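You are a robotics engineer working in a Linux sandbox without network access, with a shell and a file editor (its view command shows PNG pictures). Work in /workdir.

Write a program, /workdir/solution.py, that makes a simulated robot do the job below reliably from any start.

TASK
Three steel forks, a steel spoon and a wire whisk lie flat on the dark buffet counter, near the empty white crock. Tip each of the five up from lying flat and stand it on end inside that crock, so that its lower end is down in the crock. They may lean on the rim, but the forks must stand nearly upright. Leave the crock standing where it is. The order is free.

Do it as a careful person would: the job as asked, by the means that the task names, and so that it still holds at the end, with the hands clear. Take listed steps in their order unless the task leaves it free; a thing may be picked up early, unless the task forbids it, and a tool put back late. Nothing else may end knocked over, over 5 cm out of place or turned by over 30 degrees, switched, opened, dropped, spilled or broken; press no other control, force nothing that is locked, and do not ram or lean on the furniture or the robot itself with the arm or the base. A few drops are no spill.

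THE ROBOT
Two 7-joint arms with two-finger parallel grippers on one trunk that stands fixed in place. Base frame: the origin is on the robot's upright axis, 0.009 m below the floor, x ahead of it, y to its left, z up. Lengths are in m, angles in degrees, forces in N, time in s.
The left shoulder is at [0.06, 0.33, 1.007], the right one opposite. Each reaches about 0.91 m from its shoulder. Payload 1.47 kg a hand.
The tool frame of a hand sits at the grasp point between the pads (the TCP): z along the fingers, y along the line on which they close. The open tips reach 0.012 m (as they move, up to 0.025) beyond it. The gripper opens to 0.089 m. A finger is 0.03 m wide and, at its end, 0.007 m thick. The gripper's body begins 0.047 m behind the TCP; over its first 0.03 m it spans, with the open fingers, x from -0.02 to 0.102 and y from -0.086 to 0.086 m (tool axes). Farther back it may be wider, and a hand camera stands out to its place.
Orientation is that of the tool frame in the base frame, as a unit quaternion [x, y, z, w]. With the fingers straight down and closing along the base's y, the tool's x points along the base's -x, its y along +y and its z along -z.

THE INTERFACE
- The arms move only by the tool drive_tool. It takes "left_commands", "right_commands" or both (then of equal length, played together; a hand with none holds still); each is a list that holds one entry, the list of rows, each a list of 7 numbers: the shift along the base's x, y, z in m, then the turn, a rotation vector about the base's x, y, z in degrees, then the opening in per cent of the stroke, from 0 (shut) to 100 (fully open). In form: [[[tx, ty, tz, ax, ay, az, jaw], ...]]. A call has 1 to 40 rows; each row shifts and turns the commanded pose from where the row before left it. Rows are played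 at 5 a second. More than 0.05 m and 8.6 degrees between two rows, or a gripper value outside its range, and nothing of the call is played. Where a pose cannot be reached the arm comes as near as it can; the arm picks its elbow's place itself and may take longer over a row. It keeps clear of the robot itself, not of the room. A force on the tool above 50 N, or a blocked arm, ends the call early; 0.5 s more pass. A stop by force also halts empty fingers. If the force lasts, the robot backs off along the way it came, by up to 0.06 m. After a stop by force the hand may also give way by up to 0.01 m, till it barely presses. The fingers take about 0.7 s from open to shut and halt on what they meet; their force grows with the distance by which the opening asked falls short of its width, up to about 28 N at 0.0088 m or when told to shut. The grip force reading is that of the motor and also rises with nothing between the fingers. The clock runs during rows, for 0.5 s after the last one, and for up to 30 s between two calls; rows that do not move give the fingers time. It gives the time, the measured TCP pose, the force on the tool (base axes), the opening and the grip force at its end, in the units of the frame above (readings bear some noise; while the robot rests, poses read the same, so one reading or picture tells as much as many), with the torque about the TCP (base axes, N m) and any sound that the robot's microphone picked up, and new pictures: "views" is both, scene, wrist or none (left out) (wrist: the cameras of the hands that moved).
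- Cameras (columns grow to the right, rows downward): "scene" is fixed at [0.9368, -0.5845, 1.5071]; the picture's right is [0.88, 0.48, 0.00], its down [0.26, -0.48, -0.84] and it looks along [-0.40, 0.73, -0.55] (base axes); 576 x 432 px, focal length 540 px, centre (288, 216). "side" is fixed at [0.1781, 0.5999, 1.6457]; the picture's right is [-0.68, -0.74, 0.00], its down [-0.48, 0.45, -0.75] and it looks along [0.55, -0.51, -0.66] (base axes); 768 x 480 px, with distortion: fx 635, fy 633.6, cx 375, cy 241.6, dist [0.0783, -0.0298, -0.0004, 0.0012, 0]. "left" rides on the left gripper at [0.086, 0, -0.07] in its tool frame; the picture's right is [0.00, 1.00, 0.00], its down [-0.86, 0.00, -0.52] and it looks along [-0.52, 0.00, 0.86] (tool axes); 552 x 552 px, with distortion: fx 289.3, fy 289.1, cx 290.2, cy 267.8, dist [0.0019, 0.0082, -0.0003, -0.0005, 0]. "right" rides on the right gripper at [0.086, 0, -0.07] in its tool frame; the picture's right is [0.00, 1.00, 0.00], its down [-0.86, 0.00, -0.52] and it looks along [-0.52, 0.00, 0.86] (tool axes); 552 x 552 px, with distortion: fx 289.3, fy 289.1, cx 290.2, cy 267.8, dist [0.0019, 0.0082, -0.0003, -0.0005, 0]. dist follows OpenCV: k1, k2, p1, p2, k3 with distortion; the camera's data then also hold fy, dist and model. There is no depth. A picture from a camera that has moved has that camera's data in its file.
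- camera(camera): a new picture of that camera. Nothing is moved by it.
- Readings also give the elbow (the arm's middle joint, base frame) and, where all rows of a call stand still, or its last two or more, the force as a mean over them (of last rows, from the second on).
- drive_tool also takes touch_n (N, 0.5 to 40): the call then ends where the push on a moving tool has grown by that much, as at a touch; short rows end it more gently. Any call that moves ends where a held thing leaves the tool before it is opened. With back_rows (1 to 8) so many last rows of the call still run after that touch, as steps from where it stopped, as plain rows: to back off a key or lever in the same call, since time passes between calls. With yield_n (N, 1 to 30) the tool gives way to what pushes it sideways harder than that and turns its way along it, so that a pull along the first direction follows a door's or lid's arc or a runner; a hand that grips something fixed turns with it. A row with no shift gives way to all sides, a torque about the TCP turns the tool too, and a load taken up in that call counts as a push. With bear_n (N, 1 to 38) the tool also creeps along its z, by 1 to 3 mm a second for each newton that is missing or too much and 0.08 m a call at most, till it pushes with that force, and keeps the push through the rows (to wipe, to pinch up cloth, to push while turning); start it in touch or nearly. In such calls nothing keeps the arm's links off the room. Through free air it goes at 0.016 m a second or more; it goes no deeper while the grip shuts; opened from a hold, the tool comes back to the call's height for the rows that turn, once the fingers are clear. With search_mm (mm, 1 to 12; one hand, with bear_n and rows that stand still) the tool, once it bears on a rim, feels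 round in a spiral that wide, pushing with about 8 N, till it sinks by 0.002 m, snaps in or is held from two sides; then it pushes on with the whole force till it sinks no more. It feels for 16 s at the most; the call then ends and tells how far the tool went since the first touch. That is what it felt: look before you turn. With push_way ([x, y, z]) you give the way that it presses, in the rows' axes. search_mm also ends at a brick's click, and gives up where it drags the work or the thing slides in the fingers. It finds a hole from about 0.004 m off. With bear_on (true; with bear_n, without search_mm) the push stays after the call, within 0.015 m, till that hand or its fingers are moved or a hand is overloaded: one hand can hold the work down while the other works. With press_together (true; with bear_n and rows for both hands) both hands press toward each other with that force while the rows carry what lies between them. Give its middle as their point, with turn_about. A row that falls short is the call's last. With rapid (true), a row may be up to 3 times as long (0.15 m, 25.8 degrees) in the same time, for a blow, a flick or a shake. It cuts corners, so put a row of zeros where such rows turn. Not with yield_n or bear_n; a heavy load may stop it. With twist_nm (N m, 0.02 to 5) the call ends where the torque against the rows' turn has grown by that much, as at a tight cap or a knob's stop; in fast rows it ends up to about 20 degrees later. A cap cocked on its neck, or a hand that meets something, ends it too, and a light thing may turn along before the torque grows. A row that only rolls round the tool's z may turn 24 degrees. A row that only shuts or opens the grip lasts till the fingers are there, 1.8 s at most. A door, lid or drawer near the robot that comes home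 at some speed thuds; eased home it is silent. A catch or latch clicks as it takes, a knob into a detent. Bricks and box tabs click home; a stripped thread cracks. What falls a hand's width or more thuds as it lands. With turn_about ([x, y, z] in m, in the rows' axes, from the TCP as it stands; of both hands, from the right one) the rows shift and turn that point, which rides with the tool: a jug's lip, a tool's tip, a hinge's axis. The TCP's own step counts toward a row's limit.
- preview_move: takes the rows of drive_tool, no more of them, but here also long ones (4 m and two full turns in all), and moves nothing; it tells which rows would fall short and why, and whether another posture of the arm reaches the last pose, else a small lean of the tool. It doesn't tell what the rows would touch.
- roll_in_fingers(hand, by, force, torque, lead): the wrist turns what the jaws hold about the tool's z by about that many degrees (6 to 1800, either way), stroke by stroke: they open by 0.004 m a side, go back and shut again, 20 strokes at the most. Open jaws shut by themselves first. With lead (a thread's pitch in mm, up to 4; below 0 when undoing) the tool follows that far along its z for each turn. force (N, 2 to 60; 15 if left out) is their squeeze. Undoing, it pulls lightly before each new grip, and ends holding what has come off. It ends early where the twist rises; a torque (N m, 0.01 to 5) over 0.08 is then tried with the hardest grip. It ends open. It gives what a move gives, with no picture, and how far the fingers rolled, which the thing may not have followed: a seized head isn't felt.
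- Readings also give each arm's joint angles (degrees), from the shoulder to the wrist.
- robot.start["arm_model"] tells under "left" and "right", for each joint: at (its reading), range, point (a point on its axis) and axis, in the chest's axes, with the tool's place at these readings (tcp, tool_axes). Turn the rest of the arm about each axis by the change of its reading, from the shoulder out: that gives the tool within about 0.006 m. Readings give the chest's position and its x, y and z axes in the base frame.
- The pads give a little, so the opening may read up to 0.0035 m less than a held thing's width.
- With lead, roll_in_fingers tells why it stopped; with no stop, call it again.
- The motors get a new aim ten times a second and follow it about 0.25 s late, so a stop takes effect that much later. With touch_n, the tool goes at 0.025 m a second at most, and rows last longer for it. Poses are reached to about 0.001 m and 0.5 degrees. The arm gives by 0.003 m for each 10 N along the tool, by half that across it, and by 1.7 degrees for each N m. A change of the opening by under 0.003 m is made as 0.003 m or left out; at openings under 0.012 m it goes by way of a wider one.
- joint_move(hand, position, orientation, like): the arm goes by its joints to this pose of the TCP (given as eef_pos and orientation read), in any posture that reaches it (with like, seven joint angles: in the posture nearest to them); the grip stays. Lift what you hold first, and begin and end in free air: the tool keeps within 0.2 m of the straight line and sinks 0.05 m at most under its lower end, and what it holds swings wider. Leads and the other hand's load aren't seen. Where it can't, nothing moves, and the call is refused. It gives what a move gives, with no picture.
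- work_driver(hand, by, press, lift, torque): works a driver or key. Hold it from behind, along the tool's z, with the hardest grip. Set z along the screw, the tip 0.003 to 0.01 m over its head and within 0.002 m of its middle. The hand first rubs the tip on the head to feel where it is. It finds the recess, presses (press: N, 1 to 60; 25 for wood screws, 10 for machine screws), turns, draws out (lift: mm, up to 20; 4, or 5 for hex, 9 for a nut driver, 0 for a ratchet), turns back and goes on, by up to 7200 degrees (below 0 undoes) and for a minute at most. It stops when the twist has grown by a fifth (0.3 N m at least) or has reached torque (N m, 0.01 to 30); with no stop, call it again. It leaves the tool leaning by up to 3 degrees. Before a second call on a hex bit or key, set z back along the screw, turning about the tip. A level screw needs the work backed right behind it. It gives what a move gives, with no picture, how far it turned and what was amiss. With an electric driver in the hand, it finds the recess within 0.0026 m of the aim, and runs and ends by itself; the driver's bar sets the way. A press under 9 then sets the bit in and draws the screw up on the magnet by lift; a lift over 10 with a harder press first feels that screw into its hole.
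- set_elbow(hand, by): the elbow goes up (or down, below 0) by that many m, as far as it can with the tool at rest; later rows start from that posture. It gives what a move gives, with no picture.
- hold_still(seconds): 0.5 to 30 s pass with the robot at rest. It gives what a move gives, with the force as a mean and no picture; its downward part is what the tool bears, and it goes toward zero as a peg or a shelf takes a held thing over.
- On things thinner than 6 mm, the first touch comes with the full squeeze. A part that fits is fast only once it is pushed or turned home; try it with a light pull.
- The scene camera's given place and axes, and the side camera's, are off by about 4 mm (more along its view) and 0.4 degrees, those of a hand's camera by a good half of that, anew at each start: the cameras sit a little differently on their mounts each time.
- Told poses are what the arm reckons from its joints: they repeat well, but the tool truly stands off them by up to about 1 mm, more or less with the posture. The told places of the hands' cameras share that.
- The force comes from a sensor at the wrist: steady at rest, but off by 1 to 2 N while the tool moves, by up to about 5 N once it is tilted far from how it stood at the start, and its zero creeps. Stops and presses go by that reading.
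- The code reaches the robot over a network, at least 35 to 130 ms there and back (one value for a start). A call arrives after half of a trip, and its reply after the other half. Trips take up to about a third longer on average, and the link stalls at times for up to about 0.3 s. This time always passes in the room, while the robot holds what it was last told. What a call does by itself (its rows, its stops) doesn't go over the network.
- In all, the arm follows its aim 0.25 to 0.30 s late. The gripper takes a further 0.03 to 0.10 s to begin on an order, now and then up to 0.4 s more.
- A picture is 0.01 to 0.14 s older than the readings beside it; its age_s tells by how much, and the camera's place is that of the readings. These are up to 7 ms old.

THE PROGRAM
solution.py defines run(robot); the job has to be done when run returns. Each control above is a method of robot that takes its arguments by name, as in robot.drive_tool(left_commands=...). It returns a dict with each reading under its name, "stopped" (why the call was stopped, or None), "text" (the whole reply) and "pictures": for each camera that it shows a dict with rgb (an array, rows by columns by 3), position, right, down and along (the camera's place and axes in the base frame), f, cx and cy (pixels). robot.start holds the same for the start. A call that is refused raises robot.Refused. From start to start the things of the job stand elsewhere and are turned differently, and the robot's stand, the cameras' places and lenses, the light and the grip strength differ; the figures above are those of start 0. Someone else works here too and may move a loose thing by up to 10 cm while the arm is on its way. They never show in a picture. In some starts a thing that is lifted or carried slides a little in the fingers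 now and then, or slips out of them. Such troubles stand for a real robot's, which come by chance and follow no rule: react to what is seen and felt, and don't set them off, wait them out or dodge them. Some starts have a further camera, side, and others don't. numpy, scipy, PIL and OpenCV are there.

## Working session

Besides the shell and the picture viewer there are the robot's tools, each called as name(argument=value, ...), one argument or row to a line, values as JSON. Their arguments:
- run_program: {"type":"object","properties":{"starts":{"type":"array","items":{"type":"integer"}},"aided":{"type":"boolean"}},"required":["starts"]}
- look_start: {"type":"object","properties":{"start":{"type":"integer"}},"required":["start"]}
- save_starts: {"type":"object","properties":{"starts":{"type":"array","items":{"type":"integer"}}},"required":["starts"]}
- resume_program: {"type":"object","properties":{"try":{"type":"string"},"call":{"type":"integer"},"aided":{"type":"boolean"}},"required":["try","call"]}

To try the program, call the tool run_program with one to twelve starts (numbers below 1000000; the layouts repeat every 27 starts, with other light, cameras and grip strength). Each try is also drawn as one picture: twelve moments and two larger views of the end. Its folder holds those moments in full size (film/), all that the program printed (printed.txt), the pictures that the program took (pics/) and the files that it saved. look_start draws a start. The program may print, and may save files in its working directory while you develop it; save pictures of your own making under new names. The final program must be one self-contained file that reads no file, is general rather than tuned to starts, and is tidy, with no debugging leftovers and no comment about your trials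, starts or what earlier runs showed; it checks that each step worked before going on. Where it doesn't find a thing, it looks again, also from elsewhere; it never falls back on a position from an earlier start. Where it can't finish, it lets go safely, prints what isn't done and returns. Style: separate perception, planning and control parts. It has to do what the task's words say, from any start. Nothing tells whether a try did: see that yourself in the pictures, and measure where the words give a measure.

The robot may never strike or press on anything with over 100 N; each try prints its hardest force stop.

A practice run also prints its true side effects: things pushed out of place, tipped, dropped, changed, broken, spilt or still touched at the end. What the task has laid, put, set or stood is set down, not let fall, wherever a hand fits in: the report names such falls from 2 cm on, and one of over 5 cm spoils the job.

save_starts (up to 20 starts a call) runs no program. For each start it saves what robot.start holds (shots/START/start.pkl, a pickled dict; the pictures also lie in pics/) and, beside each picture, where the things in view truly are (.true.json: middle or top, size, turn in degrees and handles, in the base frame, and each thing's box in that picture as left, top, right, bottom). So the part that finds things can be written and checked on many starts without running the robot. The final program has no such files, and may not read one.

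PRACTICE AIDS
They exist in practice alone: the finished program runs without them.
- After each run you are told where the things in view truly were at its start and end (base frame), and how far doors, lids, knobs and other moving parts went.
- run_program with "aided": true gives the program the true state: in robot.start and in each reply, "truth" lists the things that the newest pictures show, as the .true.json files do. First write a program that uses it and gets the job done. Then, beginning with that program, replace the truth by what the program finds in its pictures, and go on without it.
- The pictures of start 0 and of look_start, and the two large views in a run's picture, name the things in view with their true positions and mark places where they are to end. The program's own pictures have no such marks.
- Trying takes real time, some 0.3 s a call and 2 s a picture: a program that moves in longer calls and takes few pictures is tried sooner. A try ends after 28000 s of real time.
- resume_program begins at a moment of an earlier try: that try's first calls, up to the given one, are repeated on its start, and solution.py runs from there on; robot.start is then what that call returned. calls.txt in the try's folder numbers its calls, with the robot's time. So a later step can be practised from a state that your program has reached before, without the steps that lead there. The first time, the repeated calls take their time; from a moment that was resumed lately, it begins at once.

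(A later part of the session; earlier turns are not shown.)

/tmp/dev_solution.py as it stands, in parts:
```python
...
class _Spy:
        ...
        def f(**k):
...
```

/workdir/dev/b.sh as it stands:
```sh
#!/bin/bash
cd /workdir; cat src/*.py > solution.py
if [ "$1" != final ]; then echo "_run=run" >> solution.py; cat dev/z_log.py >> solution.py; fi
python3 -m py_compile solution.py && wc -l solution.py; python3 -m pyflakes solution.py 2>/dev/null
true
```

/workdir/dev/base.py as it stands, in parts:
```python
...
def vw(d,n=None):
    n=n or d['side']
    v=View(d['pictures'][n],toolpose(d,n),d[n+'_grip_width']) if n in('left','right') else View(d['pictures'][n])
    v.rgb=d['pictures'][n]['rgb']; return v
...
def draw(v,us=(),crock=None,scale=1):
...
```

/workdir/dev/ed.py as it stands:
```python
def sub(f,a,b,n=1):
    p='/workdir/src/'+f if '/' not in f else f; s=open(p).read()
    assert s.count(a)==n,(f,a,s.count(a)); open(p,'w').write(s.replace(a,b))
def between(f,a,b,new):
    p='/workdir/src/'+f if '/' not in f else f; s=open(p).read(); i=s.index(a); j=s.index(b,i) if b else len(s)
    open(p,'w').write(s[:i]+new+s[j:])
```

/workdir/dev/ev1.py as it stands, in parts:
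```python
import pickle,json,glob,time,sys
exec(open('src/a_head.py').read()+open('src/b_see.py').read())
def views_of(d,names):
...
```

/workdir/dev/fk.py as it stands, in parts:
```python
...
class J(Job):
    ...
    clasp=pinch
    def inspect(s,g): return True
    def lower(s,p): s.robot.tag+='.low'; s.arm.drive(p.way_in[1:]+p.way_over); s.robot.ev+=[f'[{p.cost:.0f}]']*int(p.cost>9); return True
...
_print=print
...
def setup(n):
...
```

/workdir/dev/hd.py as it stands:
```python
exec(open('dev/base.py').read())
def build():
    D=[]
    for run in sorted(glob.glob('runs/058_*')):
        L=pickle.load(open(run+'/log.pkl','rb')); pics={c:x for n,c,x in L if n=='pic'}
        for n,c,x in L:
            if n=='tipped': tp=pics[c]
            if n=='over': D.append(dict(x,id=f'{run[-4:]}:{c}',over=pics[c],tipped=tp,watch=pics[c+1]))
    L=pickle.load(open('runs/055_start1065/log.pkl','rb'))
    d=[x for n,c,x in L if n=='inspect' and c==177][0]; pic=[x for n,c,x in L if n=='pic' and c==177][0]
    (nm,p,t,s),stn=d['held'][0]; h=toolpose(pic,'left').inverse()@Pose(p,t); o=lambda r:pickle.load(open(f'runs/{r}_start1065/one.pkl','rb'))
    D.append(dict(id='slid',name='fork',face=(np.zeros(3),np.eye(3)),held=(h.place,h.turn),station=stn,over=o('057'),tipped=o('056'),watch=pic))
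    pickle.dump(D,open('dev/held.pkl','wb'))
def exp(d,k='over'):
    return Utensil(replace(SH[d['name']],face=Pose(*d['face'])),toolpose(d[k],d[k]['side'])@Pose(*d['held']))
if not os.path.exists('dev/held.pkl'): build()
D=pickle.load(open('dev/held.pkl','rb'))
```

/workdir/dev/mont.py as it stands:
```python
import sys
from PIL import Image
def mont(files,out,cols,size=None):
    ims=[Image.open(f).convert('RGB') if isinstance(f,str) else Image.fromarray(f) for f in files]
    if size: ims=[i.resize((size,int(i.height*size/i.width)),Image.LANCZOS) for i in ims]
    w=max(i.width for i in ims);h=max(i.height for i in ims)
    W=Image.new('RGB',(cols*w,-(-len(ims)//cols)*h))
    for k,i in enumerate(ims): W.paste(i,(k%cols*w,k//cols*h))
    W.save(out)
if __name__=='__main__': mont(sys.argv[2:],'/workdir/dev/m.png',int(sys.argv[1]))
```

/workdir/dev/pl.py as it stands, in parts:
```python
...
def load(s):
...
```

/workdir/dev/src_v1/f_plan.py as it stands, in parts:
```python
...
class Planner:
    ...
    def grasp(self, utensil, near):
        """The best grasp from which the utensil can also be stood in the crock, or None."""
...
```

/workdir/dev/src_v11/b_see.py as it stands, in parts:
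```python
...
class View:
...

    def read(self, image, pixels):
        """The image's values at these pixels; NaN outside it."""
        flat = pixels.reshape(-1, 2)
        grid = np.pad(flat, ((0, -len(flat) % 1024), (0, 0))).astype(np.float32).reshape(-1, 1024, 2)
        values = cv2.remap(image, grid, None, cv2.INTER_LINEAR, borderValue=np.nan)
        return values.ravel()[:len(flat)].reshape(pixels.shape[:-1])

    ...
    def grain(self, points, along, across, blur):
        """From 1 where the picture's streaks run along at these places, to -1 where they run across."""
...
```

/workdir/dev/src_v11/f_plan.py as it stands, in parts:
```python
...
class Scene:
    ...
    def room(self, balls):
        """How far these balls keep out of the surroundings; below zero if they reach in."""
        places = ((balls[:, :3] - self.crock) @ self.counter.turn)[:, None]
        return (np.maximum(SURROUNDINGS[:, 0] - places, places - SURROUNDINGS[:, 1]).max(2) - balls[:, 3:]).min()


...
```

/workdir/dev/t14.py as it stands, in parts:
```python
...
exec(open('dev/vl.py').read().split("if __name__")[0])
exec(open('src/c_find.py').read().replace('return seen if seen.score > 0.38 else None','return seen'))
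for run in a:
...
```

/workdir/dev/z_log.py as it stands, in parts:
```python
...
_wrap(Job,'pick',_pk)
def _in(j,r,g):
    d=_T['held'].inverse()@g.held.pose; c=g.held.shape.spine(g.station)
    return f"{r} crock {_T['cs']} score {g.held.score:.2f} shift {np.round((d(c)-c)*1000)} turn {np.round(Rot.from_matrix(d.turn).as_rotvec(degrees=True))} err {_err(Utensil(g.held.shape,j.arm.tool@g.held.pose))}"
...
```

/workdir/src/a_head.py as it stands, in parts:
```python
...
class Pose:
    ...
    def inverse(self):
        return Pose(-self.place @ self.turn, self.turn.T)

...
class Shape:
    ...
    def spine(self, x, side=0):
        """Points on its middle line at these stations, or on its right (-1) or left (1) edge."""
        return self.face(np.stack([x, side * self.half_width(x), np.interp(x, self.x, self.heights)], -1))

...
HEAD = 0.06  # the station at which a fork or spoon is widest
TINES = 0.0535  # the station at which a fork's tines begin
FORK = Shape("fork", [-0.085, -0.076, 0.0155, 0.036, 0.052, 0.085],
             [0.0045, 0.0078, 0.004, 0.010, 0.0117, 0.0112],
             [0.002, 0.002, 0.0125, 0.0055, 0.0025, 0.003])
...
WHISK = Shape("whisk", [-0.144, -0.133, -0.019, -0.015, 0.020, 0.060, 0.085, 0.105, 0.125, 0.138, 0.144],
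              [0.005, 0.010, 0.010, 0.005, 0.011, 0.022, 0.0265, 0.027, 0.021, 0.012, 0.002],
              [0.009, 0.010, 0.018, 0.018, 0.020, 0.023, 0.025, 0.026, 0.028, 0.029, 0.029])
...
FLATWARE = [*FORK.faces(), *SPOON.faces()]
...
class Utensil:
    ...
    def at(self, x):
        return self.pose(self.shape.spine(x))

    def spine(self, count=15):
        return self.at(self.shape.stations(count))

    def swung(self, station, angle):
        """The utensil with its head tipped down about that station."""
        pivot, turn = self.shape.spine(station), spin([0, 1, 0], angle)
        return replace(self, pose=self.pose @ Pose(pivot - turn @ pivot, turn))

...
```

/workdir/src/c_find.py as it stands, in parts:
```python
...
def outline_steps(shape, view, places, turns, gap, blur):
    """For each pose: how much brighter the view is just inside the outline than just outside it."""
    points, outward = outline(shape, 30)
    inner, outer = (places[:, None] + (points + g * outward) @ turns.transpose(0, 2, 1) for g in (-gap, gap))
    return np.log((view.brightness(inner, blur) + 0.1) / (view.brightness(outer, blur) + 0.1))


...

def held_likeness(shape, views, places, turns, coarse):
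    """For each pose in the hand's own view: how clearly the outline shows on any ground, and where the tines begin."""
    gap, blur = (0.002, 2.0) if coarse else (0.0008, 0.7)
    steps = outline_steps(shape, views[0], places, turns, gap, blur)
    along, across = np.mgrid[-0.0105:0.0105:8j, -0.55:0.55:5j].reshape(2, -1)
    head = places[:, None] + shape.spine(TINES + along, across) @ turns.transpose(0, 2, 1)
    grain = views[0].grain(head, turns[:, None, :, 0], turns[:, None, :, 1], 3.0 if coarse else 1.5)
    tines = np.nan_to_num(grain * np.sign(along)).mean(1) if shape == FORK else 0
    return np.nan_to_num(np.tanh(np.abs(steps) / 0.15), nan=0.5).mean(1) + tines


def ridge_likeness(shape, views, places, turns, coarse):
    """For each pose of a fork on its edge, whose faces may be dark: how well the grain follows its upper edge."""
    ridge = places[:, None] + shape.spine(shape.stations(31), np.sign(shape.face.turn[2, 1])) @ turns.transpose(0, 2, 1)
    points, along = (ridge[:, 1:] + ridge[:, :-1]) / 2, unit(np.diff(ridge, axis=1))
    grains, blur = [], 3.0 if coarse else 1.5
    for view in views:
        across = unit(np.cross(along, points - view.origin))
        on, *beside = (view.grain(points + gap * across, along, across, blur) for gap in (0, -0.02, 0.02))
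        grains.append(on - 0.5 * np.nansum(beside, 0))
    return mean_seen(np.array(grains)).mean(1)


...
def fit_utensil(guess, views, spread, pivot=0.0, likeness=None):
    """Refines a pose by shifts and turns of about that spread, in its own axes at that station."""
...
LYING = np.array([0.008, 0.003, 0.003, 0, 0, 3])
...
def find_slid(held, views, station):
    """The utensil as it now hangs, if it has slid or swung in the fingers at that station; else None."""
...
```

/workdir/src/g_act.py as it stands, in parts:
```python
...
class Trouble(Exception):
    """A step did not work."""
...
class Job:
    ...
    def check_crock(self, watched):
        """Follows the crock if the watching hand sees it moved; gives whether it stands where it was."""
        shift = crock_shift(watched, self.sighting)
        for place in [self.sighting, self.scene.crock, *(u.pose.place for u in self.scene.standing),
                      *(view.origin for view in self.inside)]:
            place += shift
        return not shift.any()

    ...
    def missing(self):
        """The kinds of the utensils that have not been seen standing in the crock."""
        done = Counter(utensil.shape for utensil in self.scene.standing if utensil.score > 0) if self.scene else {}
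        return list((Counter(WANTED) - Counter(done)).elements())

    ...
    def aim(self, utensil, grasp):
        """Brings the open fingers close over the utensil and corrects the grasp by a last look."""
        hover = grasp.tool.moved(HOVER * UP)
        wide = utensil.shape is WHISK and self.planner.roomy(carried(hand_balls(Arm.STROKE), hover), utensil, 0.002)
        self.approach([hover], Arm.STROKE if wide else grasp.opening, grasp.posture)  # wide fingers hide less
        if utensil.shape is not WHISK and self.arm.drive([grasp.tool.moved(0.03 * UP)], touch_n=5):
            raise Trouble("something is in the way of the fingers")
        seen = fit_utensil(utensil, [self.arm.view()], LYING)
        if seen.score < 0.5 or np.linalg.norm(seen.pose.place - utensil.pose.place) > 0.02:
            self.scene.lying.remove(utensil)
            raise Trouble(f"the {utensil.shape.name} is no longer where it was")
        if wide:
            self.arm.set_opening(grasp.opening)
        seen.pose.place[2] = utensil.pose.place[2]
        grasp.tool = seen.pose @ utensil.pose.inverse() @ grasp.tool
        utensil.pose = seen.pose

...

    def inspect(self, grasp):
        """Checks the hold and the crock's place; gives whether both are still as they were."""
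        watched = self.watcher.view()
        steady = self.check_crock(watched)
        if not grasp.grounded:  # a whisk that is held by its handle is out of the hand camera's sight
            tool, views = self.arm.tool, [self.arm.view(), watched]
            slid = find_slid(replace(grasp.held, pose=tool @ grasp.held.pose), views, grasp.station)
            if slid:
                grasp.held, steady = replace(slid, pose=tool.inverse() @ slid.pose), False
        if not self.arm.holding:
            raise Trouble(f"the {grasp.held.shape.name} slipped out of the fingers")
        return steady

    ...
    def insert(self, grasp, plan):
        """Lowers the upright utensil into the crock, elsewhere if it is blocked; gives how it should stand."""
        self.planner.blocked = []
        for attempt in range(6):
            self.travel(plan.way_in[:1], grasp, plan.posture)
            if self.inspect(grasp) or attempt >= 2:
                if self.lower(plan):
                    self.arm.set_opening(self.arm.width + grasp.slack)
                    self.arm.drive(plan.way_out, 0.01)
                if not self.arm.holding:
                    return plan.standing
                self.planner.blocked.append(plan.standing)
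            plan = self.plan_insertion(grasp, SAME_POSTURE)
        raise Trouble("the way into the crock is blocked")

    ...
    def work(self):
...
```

```bash
cd /workdir && export OMP_NUM_THREADS=1 OPENBLAS_NUM_THREADS=1 && python3 - <<'E'
exec(open('/workdir/dev/ed.py').read())
sub('a_head.py','TINES = 0.0535','TINES = 0.052')
sub('b_see.py','''    def read(self, image, pixels):''','''    def carried_to(self, later):
        """This view as if taken from the later one's place, which holds for what rides with the camera."""
        view = copy.copy(self)
        view.origin, view.axes = later.origin, later.axes
        return view

    def read(self, image, pixels):''')
between('c_find.py','def held_likeness','def ridge_likeness','''def held_likeness(shape, views, places, turns, coarse):
    """For each pose in the fingers: how clearly the outline shows on any ground, and the start of a fork's tines."""
    gap, blur = (0.002, 2.0) if coarse else (0.0008, 0.7)
    steps = np.array([outline_steps(shape, view, places, turns, gap, blur) for view in views])
    scores = np.nan_to_num(np.tanh(np.abs(steps) / 0.15), nan=0.5).mean(2)
    if shape == FORK:
        along, across = np.mgrid[-0.0105:0.0105:8j, -0.55:0.55:5j].reshape(2, -1)
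        head = places[:, None] + shape.spine(TINES + along, across) @ turns.transpose(0, 2, 1)
        grains = [v.grain(head, turns[:, None, :, 0], turns[:, None, :, 1], 3.0 if coarse else 1.5) for v in views]
        scores += np.nan_to_num(grains * np.sign(along)).mean(2)
    return scores.sum(0)


''')
between('g_act.py','    def inspect(self, grasp):','        if not self.arm.holding:\n            raise Trouble(f"the {grasp.held.shape.name} slipped','''    def inspect(self, grasp, earlier):
        """Checks the hold, helped by an earlier view of it, and the crock's place; gives whether both are unchanged."""
        watched = self.watcher.view()
        steady = self.check_crock(watched)
        if not grasp.grounded:  # a whisk that is held by its handle is out of the hand camera's sight
            own, tool = self.arm.view(), self.arm.tool
            views = [own, watched if grasp.by_wires else earlier.carried_to(own)]
            slid = find_slid(replace(grasp.held, pose=tool @ grasp.held.pose), views, grasp.station)
            if slid:
                grasp.held, steady = replace(slid, pose=tool.inverse() @ slid.pose), False
''')
sub('g_act.py','''        self.planner.blocked = []
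''','''        self.planner.blocked, over_counter = [], self.arm.view()
''')
sub('g_act.py','if self.inspect(grasp) or','if self.inspect(grasp, over_counter) or')
sub('/workdir/dev/z_log.py','def _in(j,r,g):','def _in(j,r,g,e):')
sub('/workdir/dev/fk.py','def inspect(s,g):','def inspect(s,g,e):')
E
cat > /tmp/t.py <<'E'
exec(open('dev/hd.py').read())
R=np.random.default_rng(int(sys.argv[1])); o=[]; t0=time.time()
for d in D:
    u=exp(d); v=[vw(d['over'])]; v+=[vw(d['tipped']).carried_to(v[0])]; s=find_slid(u,v,d['station'])
    if s: print(d['id'],d['name'],np.round(1e3*(s.at(0.084)-u.at(0.084))@u.pose.turn),round(s.score,2))
    g=u.swung(d['station'],-R.uniform(6,20)); g.pose=g.pose@Pose(np.array([-1,0,1])*R.uniform(0,0.008),np.eye(3))
    s=find_slid(g,v,d['station']) or g; o.append(d['name'][0]+'%d'%(1e3*(s.at(0.084)-u.at(0.084))@u.pose.turn[:,2]))
print(*o,(time.time()-t0)/98)
E
(python3 /tmp/t.py 1 > /tmp/a.txt & python3 /tmp/t.py 2 > /tmp/b.txt; wait); cat /tmp/a.txt; tail -1 /tmp/b.txt; awk 'length>120' src/*.py
grep -v '^      [1-9]' runs/058_start1154/printed.txt | grep -v '^$' | sed -n '/confirm \[-180/,$p' | grep -v '^# conf' | cut -c1-150 | sed 's/crock \[.*\] edge [^ ]* [^ ]*//; s/      0      //' | awk '/^>/{l=$0;next}{if(l)print l; l=""; print}' | head -70
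```

```text
1165:204 fork [  3.   3. -12.] 2.34
slid fork [ -1.   1. -29.] 2.48
s6 f3 f0 f0 s0 f-5 f0 f-2 s1 f-1 f1 f4 s6 f6 f1 f6 s4 f7 f2 f2 s1 f2 f1 f0 s6 f2 f6 f5 s5 f5 f4 f3 s4 f3 f-10 f1 s3 f4 f0 f-5 s2 f1 f0 f0 s0 f-1 f1 f0 f-19 0.4399925640651158
s0 f1 f-2 f0 s-3 f-2 f0 f-1 s0 f0 f0 f4 s7 f6 f5 f2 s4 f2 f2 f2 s1 f2 f1 f0 s5 f4 f6 f5 s0 f-2 f4 f0 s5 f3 f-3 f1 s3 f3 f-1 f-4 s5 f5 f0 f-3 s0 f-1 f1 f0 f-29 0.4456271249420789
> fo [0.583, 0.322, 0.854] y31 t154
# slide fork st -0.05 by [ 0.058 -0.017  0.   ]
# survey  f [0.581, 0.316, 0.849] 29 s0.61O
> fo [0.58, 0.324, 0.854] y30 t127
Looking again: the fingers missed the fork
# survey  f [0.582, 0.311, 0.849] 27 s0.98E
> fo [0.578, 0.328, 0.854] y32 t154
# slide fork st -0.05 by [0.06  0.003 0.   ]
# survey  f [0.577, 0.323, 0.849] 34 s0.55O
> fo [0.577, 0.328, 0.854] y31 t127
Looking again: the fingers missed the fork
> fo [0.59, 0.288, 0.854] y2 t127
# survey  f [0.592, 0.28, 0.849] 7 s1.00E
> fo [0.605, 0.284, 0.854] y-11 t125
# slide fork st -0.05 by [0.038 0.046 0.   ]
# survey  f [0.605, 0.289, 0.849] -11 s0.95E
> fo [0.632, 0.331, 0.853] y-14 t174
# slide fork st -0.05 by [0.03  0.052 0.   ]
# survey  f [0.631, 0.326, 0.849] -14 s0.78O
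Looking again: the fork is no longer where it was
# survey  f [0.631, 0.326, 0.849] -14 s0.79O
Looking again: the fork is no longer where it was
# survey  f [0.631, 0.326, 0.849] -14 s0.78O
Looking again: the fork is no longer where it was
# survey  f [0.631, 0.326, 0.849] -13 s0.81O
Looking again: the fork is no longer where it was
# survey  f [0.631, 0.326, 0.849] -14 s0.78O
> fo [0.615, 0.312, 0.854] y-11 t154
# slide fork st -0.05 by [-0.04  -0.045  0.   ]
# survey  f [0.614, 0.308, 0.849] -12 s0.69O
> fo [0.614, 0.315, 0.884] y-13 t153
# pick f [0.618, 0.31, 0.849] -13 s0.69O aim - st 0.060 w 0.0217 [ 4 -5  2] t153
> fo [0.564, 0.276, 0.854] y5 t127
# survey  f [0.564, 0.267, 0.849] 4 s0.56E
> fo [0.604, 0.316, 0.853] y10 t174
# slide fork st -0.02 by [0.046 0.039 0.   ]
# survey  f [0.603, 0.311, 0.849] 10 s0.79O
> fo [0.606, 0.313, 0.884] y11 t174
# pick f [0.603, 0.313, 0.849] 10 s0.79O aim - st 0.060 w 0.0232 [-2 -1  3] t174
> fo [0.567, 0.297, 0.883] y8 t174
# pick f [0.567, 0.295, 0.849] 7 s1.00O aim - st -0.074 w 0.0167 [-1 -2  2] t174
> fo [0.762, 0.27, 1.083] y137 t90
# inspect True crock [0. 0. 0] score 0.00 shift [ 0. -0.  0] turn [0. 0. 0] err [-1 -4  1] t90
> fo [0.75, 0.26, 0.939] y45 t81
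All five stand in the crock
```

```bash
cd /workdir && export OMP_NUM_THREADS=1 OPENBLAS_NUM_THREADS=1 && cat > /tmp/t.py <<'E'
exec(open('dev/base.py').read())
L=pickle.load(open('runs/058_start1154/log.pkl','rb')); pics={c:x for n,c,x in L if n=='pic'}; ims=[]
for n,c,x in L:
    if n=='survey': S=x
    if n=='aim' and c>250 and len(S['lying'])==1:
        a,p,t,s=S['lying'][0]; u=Utensil(FLATWARE[1],Pose(p,t)); v=vw(pics[c]); f=fit_utensil(u,[v],LYING); print(c,round(f.score,2),np.round(1e3*(f.pose.place-p)),np.isfinite(outline_steps(u.shape,v,p[None],t[None],0.003,1.5)).mean().round(2))
        ims.append(draw(v,[u])[:,130:450])
mont(ims[2:8],'dev/m.png',6)
E
python3 /tmp/t.py
```

```text
278 0.91 [ 3.  3. -2.] 0.71
327 0.93 [ 4.  2. -1.] 0.71
401 0.41 [0. 1. 2.] 0.5
418 0.37 [-1.  1.  6.] 0.5
436 0.39 [-0.  1.  2.] 0.5
454 0.39 [-0.  1.  4.] 0.5
489 0.55 [3. 3. 5.] 0.59
532 0.61 [1. 1. 1.] 0.59
547 0.77 [-29. -16.  -2.] 1.0
```

View /workdir/dev/m.png

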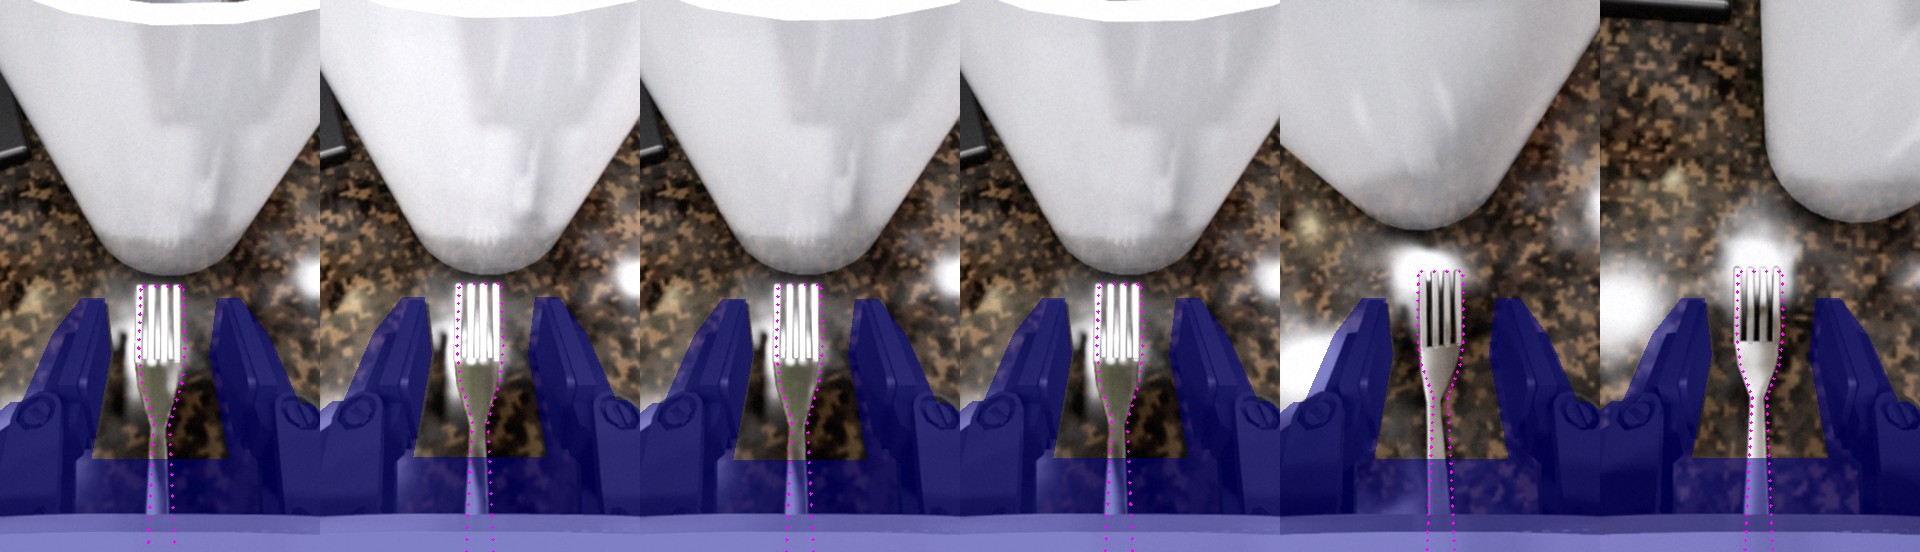

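```bash
cd /workdir && export OMP_NUM_THREADS=1 OPENBLAS_NUM_THREADS=1 && python3 - <<'E'
exec(open('/workdir/dev/ed.py').read())
sub('g_act.py','''        if seen.score < 0.5 or np''','''        least = 0.33 if self.planner.variety else 0.5  # what has just been found again may show less clearly
        if seen.score < least or np''')
E
dev/b.sh && python3 dev/fk.py 2 12 && cp -r src dev/src_v12
cat > /tmp/t.py <<'E'
import sys
sys.argv=sys.argv[:1]
exec(open('dev/fk.py').read())
def insp(s,g,e):
    if g.held.shape is WHISK or getattr(g,'sl',0): return True
    g.sl=1; g.held=g.held.swung(g.station,A); g.held.pose=g.held.pose@Pose(np.array([0.004,0,-0.004]),np.eye(3)); return False
J.inspect=insp
for n,A in zip((0,1,4,8,10,12,14,15,21,23,26,2),(8,12,8,12,8,12,8,12,8,12,8,18)):
    P,st=setup(str(n)); j=J(P,st); R=j.robot; print=lambda t:R.ev.append('!'+t[15:40]+'!')
    for u in P.scene.lying: u.score=1
    j.work(); _print(n,A,'room %.0f'%(R.room[0]*1e3),*R.ev,'MISSING'*bool(j.missing()),flush=True)
E
timeout 500 python3 /tmp/t.py | sed 's/\(J:F.ins \)\+/J:F.ins /g' | cut -c1-200
```

```text
1671 solution.py
2 l room 22 C gap 70 C.ins.low | q3 118 peer | s S C f F f F f F  7s
12 l room 26 C gap 67 C.ins.low | q3 47 peer | s S C f F f F f F  7s
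0 8 room 26 s S !no free place was found i! S !no free place was found i! S !no free place was found i! S !no free place was found i! S C ~C f F f F f F 
1 12 room 61 s S W f F f F f F 
4 8 room 40 f s S w C F f F f F 
8 12 room 75 s S C f F f F f F 
10 8 room 50 s S W f F f F f F J:F.ins [49] 
12 12 room 26 s S C f F f F f F 
14 8 room 75 s S w C f F f F f F 
15 12 room 26 s S C f F f F f F 
21 8 room 60 s S W f F f F J:F.ins f F 
23 12 room 65 s S C f F f F f F J:F.ins 
26 8 room 22 s S C f F f F J:F.ins f F 
2 18 room 15 s S C f F f F f F !no free way was found for! F [30] 
```

```bash
cd /workdir && dev/b.sh final && wc -l solution.py && python -c "import solution" && grep -n -i -E "debug|trial|start [0-9]|pickle|open\(|np\.save|truth|TODO|XXX" solution.py; sed -n 1,330p solution.py
```

```text
1595 solution.py
1595 solution.py
265:        trials = np.vstack([best, random.multivariate_normal(mean, cover, count)])
266:        scores = score(trials)
267:        elite = trials[np.argsort(-scores)[:count // 8]]
"""Stands three forks, a spoon and a whisk on end in the cutlery crock.

The arm nearer to the crock finds the things with its hand camera; the other one watches the crock
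from the side. A fork or spoon is first laid with its handle out over the counter's edge, where the
fingers can take the handle's whole end. Each utensil is tipped up just over the counter, lowered
into the crock until the floor is felt, leant toward the rim, let go and checked from two sides.
The spoon and the whisk lean on the far rim. The forks go in last, with their feet close to the
wall, which keeps them nearly upright. After a step that failed, the counter is searched anew.

Lengths are in m and angles in degrees, joint angles in radians.
"""
import copy
import itertools
from collections import Counter
from dataclasses import dataclass, field, replace
from functools import partial

import cv2
import numpy as np
from scipy import ndimage
from scipy.interpolate import interp1d
from scipy.spatial.distance import cdist
from scipy.spatial.transform import Rotation as Rot, Slerp

# ======================================================================================
# Geometry and the shapes of the things
# ======================================================================================

UP = np.array([0.0, 0.0, 1.0])
CROCK_RADIUS, CROCK_BORE, CROCK_HEIGHT, CROCK_FLOOR = 0.0545, 0.049, 0.135, 0.004


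def unit(v):
    return v / np.linalg.norm(v, axis=-1, keepdims=True)


def level(heading):
    """The level unit vector(s) of that heading."""
    a = np.radians(heading)
    return np.stack([np.cos(a), np.sin(a), np.zeros_like(a)], -1)


def heading_of(v):
    return np.degrees(np.arctan2(v[..., 1], v[..., 0]))


def wrap(angle):
    return (angle + 180) % 360 - 180


def spin(axis, angle):
    return Rot.from_rotvec(np.multiply.outer(angle, axis), degrees=True).as_matrix()


def tool_turn(heading, tilt, roll=0.0):
    """Tool axes with the fingers tilted up from straight down; at roll 0 the camera is on top."""
    return spin(UP, heading) @ spin([0, 1, 0], -tilt) @ np.diag([1.0, -1, -1]) @ spin(UP, roll)


@dataclass
class Pose:
    place: np.ndarray
    turn: np.ndarray

    def __call__(self, points):
        return np.asarray(points) @ self.turn.T + self.place

    def __matmul__(self, other):
        return Pose(self(other.place), self.turn @ other.turn)

    def inverse(self):
        return Pose(-self.place @ self.turn, self.turn.T)

    def moved(self, shift):
        return Pose(self.place + shift, self.turn)

    def twist_to(self, other):
        return Rot.from_matrix(other.turn @ self.turn.T).as_rotvec(degrees=True)


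@dataclass(frozen=True)
class Shape:
    """A utensil as it lies: x runs from the handle's end to the head, z is up from the counter.

    Shapes of one name are equal, whichever face they lie on.
    """
    name: str
    x: list = field(compare=False)
    half_widths: list = field(compare=False)
    heights: list = field(compare=False)
    face: Pose = field(compare=False, default_factory=lambda: Pose(np.zeros(3), np.eye(3)))

    @property
    def foot(self):
        """The station of the end that goes down into the crock."""
        return self.x[0 if self is WHISK else -1]

    @property
    def turned_over(self):
        return self.face.turn[2, 2] < 0

    @property
    def on_edge(self):
        return abs(self.face.turn[2, 1]) > 0.3

    def half_width(self, x):
        return np.interp(x, self.x, self.half_widths)

    def slope(self, x):
        return (self.half_width(x + 0.001) - self.half_width(x - 0.001)) / 0.002

    def spine(self, x, side=0):
        """Points on its middle line at these stations, or on its right (-1) or left (1) edge."""
        return self.face(np.stack([x, side * self.half_width(x), np.interp(x, self.x, self.heights)], -1))

    def stations(self, count):
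        return np.linspace(self.x[0] + 0.002, self.x[-1] - 0.002, count)

    def faces(self):
        """The ways a fork or spoon can lie: as usual, turned over onto its heavier end, or on either edge."""
        yield self
        handle, neck = self.x[1:3]
        heavy = handle if self is FORK else self.x[-1]
        for contacts in (([heavy, heavy, neck], np.array([1, -1, 1])),
                         ([handle, HEAD, neck], 1), ([handle, HEAD, neck], -1)):
            a, b, c = self.spine(*contacts)
            normal = np.cross(b - a, c - a)
            turn = Rot.align_vectors([UP, [1, 0, 0]], [unit(-normal * normal[2]), [1, 0, 0]], [1e4, 1])[0].as_matrix()
            yield replace(self, face=Pose((0.0015 - turn[2] @ a) * UP, turn))


HEAD = 0.06  # the station at which a fork or spoon is widest
TINES = 0.052  # the station at which a fork's tines begin
FORK = Shape("fork", [-0.085, -0.076, 0.0155, 0.036, 0.052, 0.085],
             [0.0045, 0.0078, 0.004, 0.010, 0.0117, 0.0112],
             [0.002, 0.002, 0.0125, 0.0055, 0.0025, 0.003])
SPOON = Shape("spoon", [-0.083, -0.073, 0.018, 0.040, 0.047, 0.061, 0.073, 0.081, 0.083],
              [0.0045, 0.008, 0.004, 0.006, 0.0125, 0.0175, 0.0165, 0.0105, 0.007],
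              [0.002, 0.003, 0.013, 0.0055, 0.007, 0.007, 0.007, 0.008, 0.008])
WHISK = Shape("whisk", [-0.144, -0.133, -0.019, -0.015, 0.020, 0.060, 0.085, 0.105, 0.125, 0.138, 0.144],
              [0.005, 0.010, 0.010, 0.005, 0.011, 0.022, 0.0265, 0.027, 0.021, 0.012, 0.002],
              [0.009, 0.010, 0.018, 0.018, 0.020, 0.023, 0.025, 0.026, 0.028, 0.029, 0.029])
HANDLE_END = Shape("handle's end", [-0.084, -0.075, -0.048], [0.0045, 0.0078, 0.0067], [0.002, 0.002, 0.005])
FLATWARE = [*FORK.faces(), *SPOON.faces()]
WANTED = [SPOON, WHISK, FORK, FORK, FORK]  # in the order in which they go into the crock


@dataclass(eq=False)
class Utensil:
    shape: Shape
    pose: Pose
    score: float = 0.0

    def at(self, x):
        return self.pose(self.shape.spine(x))

    def spine(self, count=15):
        return self.at(self.shape.stations(count))

    def swung(self, station, angle):
        """The utensil with its head tipped down about that station."""
        pivot, turn = self.shape.spine(station), spin([0, 1, 0], angle)
        return replace(self, pose=self.pose @ Pose(pivot - turn @ pivot, turn))

    def overlap(self, other):
        """The share of its length that runs within the other utensil, seen from above."""
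        gaps = cdist(self.spine()[:, :2], other.spine(40)[:, :2])
        return (gaps < other.shape.half_width(other.shape.stations(40)) + 0.005).any(1).mean()

# ======================================================================================
# Perception
# ======================================================================================

class View:
    """One picture with its camera. Steel and white glaze are bright in its darkest colour."""

    def __init__(self, picture, tool=None, opening=None):
        self.origin = np.array(picture["position"], float)
        self.axes = np.array([picture[k] for k in ("right", "down", "along")], float)
        self.focal = np.array([picture["f"], picture.get("fy", picture["f"])])
        self.centre = np.array([picture["cx"], picture["cy"]]) - 0.5
        self.dist = picture.get("dist", np.zeros(5))
        rgb = picture["rgb"].astype(np.float32)
        darkest = rgb.min(2)
        white = rgb[darkest >= np.percentile(darkest, 95)].mean(0)
        self.shine, self.grey = (rgb / white).min(2), (rgb / white).mean(2)
        self.clear = np.ones(darkest.shape, np.uint8)
        if tool is not None:
            self.hide_gripper(tool, opening)
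        self.blurred, self.streaks = {}, {}

    def project(self, points):
        local = (points - self.origin) @ self.axes.T
        x, y = np.clip(np.moveaxis(local[..., :2] / np.maximum(local[..., 2:], 1e-4), -1, 0), -1.3, 1.3)
        k1, k2, p1, p2, k3 = self.dist
        r = x * x + y * y
        gain = 1 + r * (k1 + r * (k2 + r * k3))
        bent = [x * gain + 2 * p1 * x * y + p2 * (r + 2 * x * x),
                y * gain + 2 * p2 * x * y + p1 * (r + 2 * y * y)]
        return np.stack(bent, -1) * self.focal + self.centre

    def hide(self, points):
        """Leaves the outline round these points out of all later readings."""
        cv2.fillConvexPoly(self.clear, cv2.convexHull(self.project(points).round().astype(np.int32)), 0)
        self.blurred, self.streaks = {}, {}

    def hide_gripper(self, tool, opening):
        pad, tip = opening / 2, 0.026 - 1.6 * opening ** 2
        finger = [(pad, tip), (pad + 0.009, tip), (pad + 0.014, tip - 0.02), (pad + 0.014, -0.03), (pad, -0.03)]
        knuckle = [(pad, tip - 0.045), (pad + 0.017, tip - 0.045), (0.055 + pad / 2, -0.056), (pad, -0.06)]
        for side, part in itertools.product((-1, 1), (finger, knuckle)):
            self.hide(tool([(x, side * y, z) for x in (-0.016, 0.016) for y, z in part]))
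        self.clear[int(self.project(tool([0.022, 0, -0.039]))[1]):] = 0

    def change_since(self, earlier, place):
        """This view with only what is new round that place shining."""
        corners = place + 0.05 * np.array([[-1, -1], [-1, 1], [1, 1], [1, -1]]) @ self.axes[:2]
        warp = cv2.getPerspectiveTransform(np.float32(earlier.project(corners)), np.float32(self.project(corners)))
        before = cv2.warpPerspective(earlier.shine, warp, self.shine.shape[::-1])
        change = copy.copy(self)
        change.shine = 3 * np.abs(self.shine - self.shine.clip(cv2.erode(before, None), cv2.dilate(before, None)))
        change.blurred = {}
        return change

    def carried_to(self, later):
        """This view as if taken from the later one's place, which holds for what rides with the camera."""
        view = copy.copy(self)
        view.origin, view.axes = later.origin, later.axes
        return view

    def read(self, image, pixels):
        """The image's values at these pixels; NaN outside it."""
        flat = pixels.reshape(-1, 2)
        grid = np.pad(flat, ((0, -len(flat) % 1024), (0, 0))).astype(np.float32).reshape(-1, 1024, 2)
        values = cv2.remap(image, grid, None, cv2.INTER_LINEAR, borderValue=np.nan)
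        return values.ravel()[:len(flat)].reshape(pixels.shape[:-1])

    def brightness(self, points, blur=0.7):
        """The shine at these places in the room; NaN where they are not seen."""
        if blur not in self.blurred:
            self.blurred[blur] = np.where(self.clear, cv2.GaussianBlur(self.shine, (0, 0), blur), np.nan)
        return self.read(self.blurred[blur], self.project(points))

    def grain(self, points, along, across, blur):
        """From 1 where the picture's streaks run along at these places, to -1 where they run across."""
        if blur not in self.streaks:
            rows, columns = np.gradient(np.log(cv2.GaussianBlur(self.grey, (0, 0), 0.7) + 0.05))
            self.streaks[blur] = [np.where(self.clear, cv2.GaussianBlur(product, (0, 0), blur), np.nan)
                                  for product in (columns * columns, columns * rows, rows * rows)]
        pixels = self.project(points)
        xx, xy, yy = (self.read(image, pixels) for image in self.streaks[blur])
        changes = []
        for way in (along, across):
            x, y = np.moveaxis(self.project(points + 0.001 * way) - pixels, -1, 0)
            changes.append((xx + 2e-4) * x * x + 2 * xy * x * y + (yy + 2e-4) * y * y + 1e-12)
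        return (changes[1] - changes[0]) / (changes[1] + changes[0])


def climb(score, guess, spread, rounds=10, count=160):
    """Cross-entropy search for the parameters of highest score; gives them and their score."""
    random = np.random.default_rng(0)
    best = mean = np.array(guess, float)
    cover = np.diag(np.square(spread))
    for _ in range(rounds):
        trials = np.vstack([best, random.multivariate_normal(mean, cover, count)])
        scores = score(trials)
        elite = trials[np.argsort(-scores)[:count // 8]]
        best, mean, cover = elite[0], elite.mean(0), 0.25 * cover + 0.75 * np.cov(elite.T)
    return best, scores.max()


def crock_contrast(view, bases, gap, count):
    """For each place of the crock's base: how well its white outline shows in the view."""
    away = heading_of(bases - view.origin)[:, None]
    spread = np.linalg.norm((bases - view.origin)[:, :2], axis=1)[:, None]
    flank = 90 + np.degrees(np.arcsin(np.minimum(1, CROCK_RADIUS / spread)))
    rim, foot, sides = np.linspace(-1, 1, 2 * count), np.linspace(1.3, 2.2, count), np.repeat([1, -1], count)
    height = np.concatenate([np.ones(2 * count), np.full(count, 0.02), np.tile(np.linspace(0.2, 0.9, count), 2)])
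    outward = level(away + flank * np.concatenate([rim, foot, sides]))
    points = bases[:, None] + CROCK_RADIUS * outward + CROCK_HEIGHT * height[:, None] * UP
    arcs = slice(0, 3 * count)
    outward[:, arcs] = unit(np.cross(points[:, arcs] - view.origin, np.cross(UP, outward[:, arcs])))
    step = view.brightness(points - gap * outward) - view.brightness(points + gap * outward)
    return np.nan_to_num(np.tanh(step / 0.4)).mean(1)


def find_crock(views):
    """Searches the space before the robot; gives the middle of the crock's base, or None."""
    bases = np.mgrid[0.4:1.1:0.01, -0.9:0.9:0.01, 0.76:0.95:0.015].reshape(3, -1).T
    ring = np.vstack([0.03 * level(np.arange(0, 360, 60)) + z * UP for z in (0.03, 0.07, 0.11)])
    bases = bases[sum(v.brightness(bases + 0.07 * UP, 2.0) > 0.4 for v in views) >= 2]
    if not len(bases):
        return None

    def shown(bases, gap):
        return np.array([crock_contrast(v, bases, gap, 5) * (v.brightness(bases[:, None] + ring) > 0.35).mean(1)
                         for v in views])

    guess = bases[np.argmax(shown(bases, 0.012).sum(0))]
    base, _ = climb(lambda b: shown(b, 0.008).sum(0), guess, [0.008] * 3)
    return base if shown(base[None], 0.008).max() > 0.5 else None


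def fit_crock(views, base, rise=1e-6):
    """Refines the crock's place, its height within about that rise; gives it and how well it shows."""
    for gap, spread in ((0.005, [0.01, 0.01, rise]), (0.0015, [0.003, 0.003, rise / 2])):
        base, score = climb(lambda b: sum(crock_contrast(v, b, gap, 15) for v in views), base, spread)
    return base, score / len(views)


def crock_shift(view, base):
    """How far the crock has been moved from where this camera saw it before."""
    near = base + np.mgrid[-0.12:0.12:0.006, -0.12:0.12:0.006, 0:1].reshape(3, -1).T
    place, score = fit_crock([view], near[crock_contrast(view, near, 0.005, 5).argmax()])
    clearer = score > max(0.33, crock_contrast(view, base[None], 0.0015, 15)[0] + 0.1)
    return place - base if clearer and np.linalg.norm(place - base) > 0.003 else np.zeros(3)

CELL = 0.0025


def mean_seen(values, weights=1):
    """The mean over those views that see each place."""
    return np.nansum(values * weights, 0) / ((np.isfinite(values) * weights).sum(0) + 1e-9)


def outline(shape, count):
    """Points on the edge of a fork or spoon, and the outward directions there."""
    x = shape.stations(count)
    points, outward = [], []
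    for side, end in ((-1, shape.x[0]), (1, shape.x[-1])):
```

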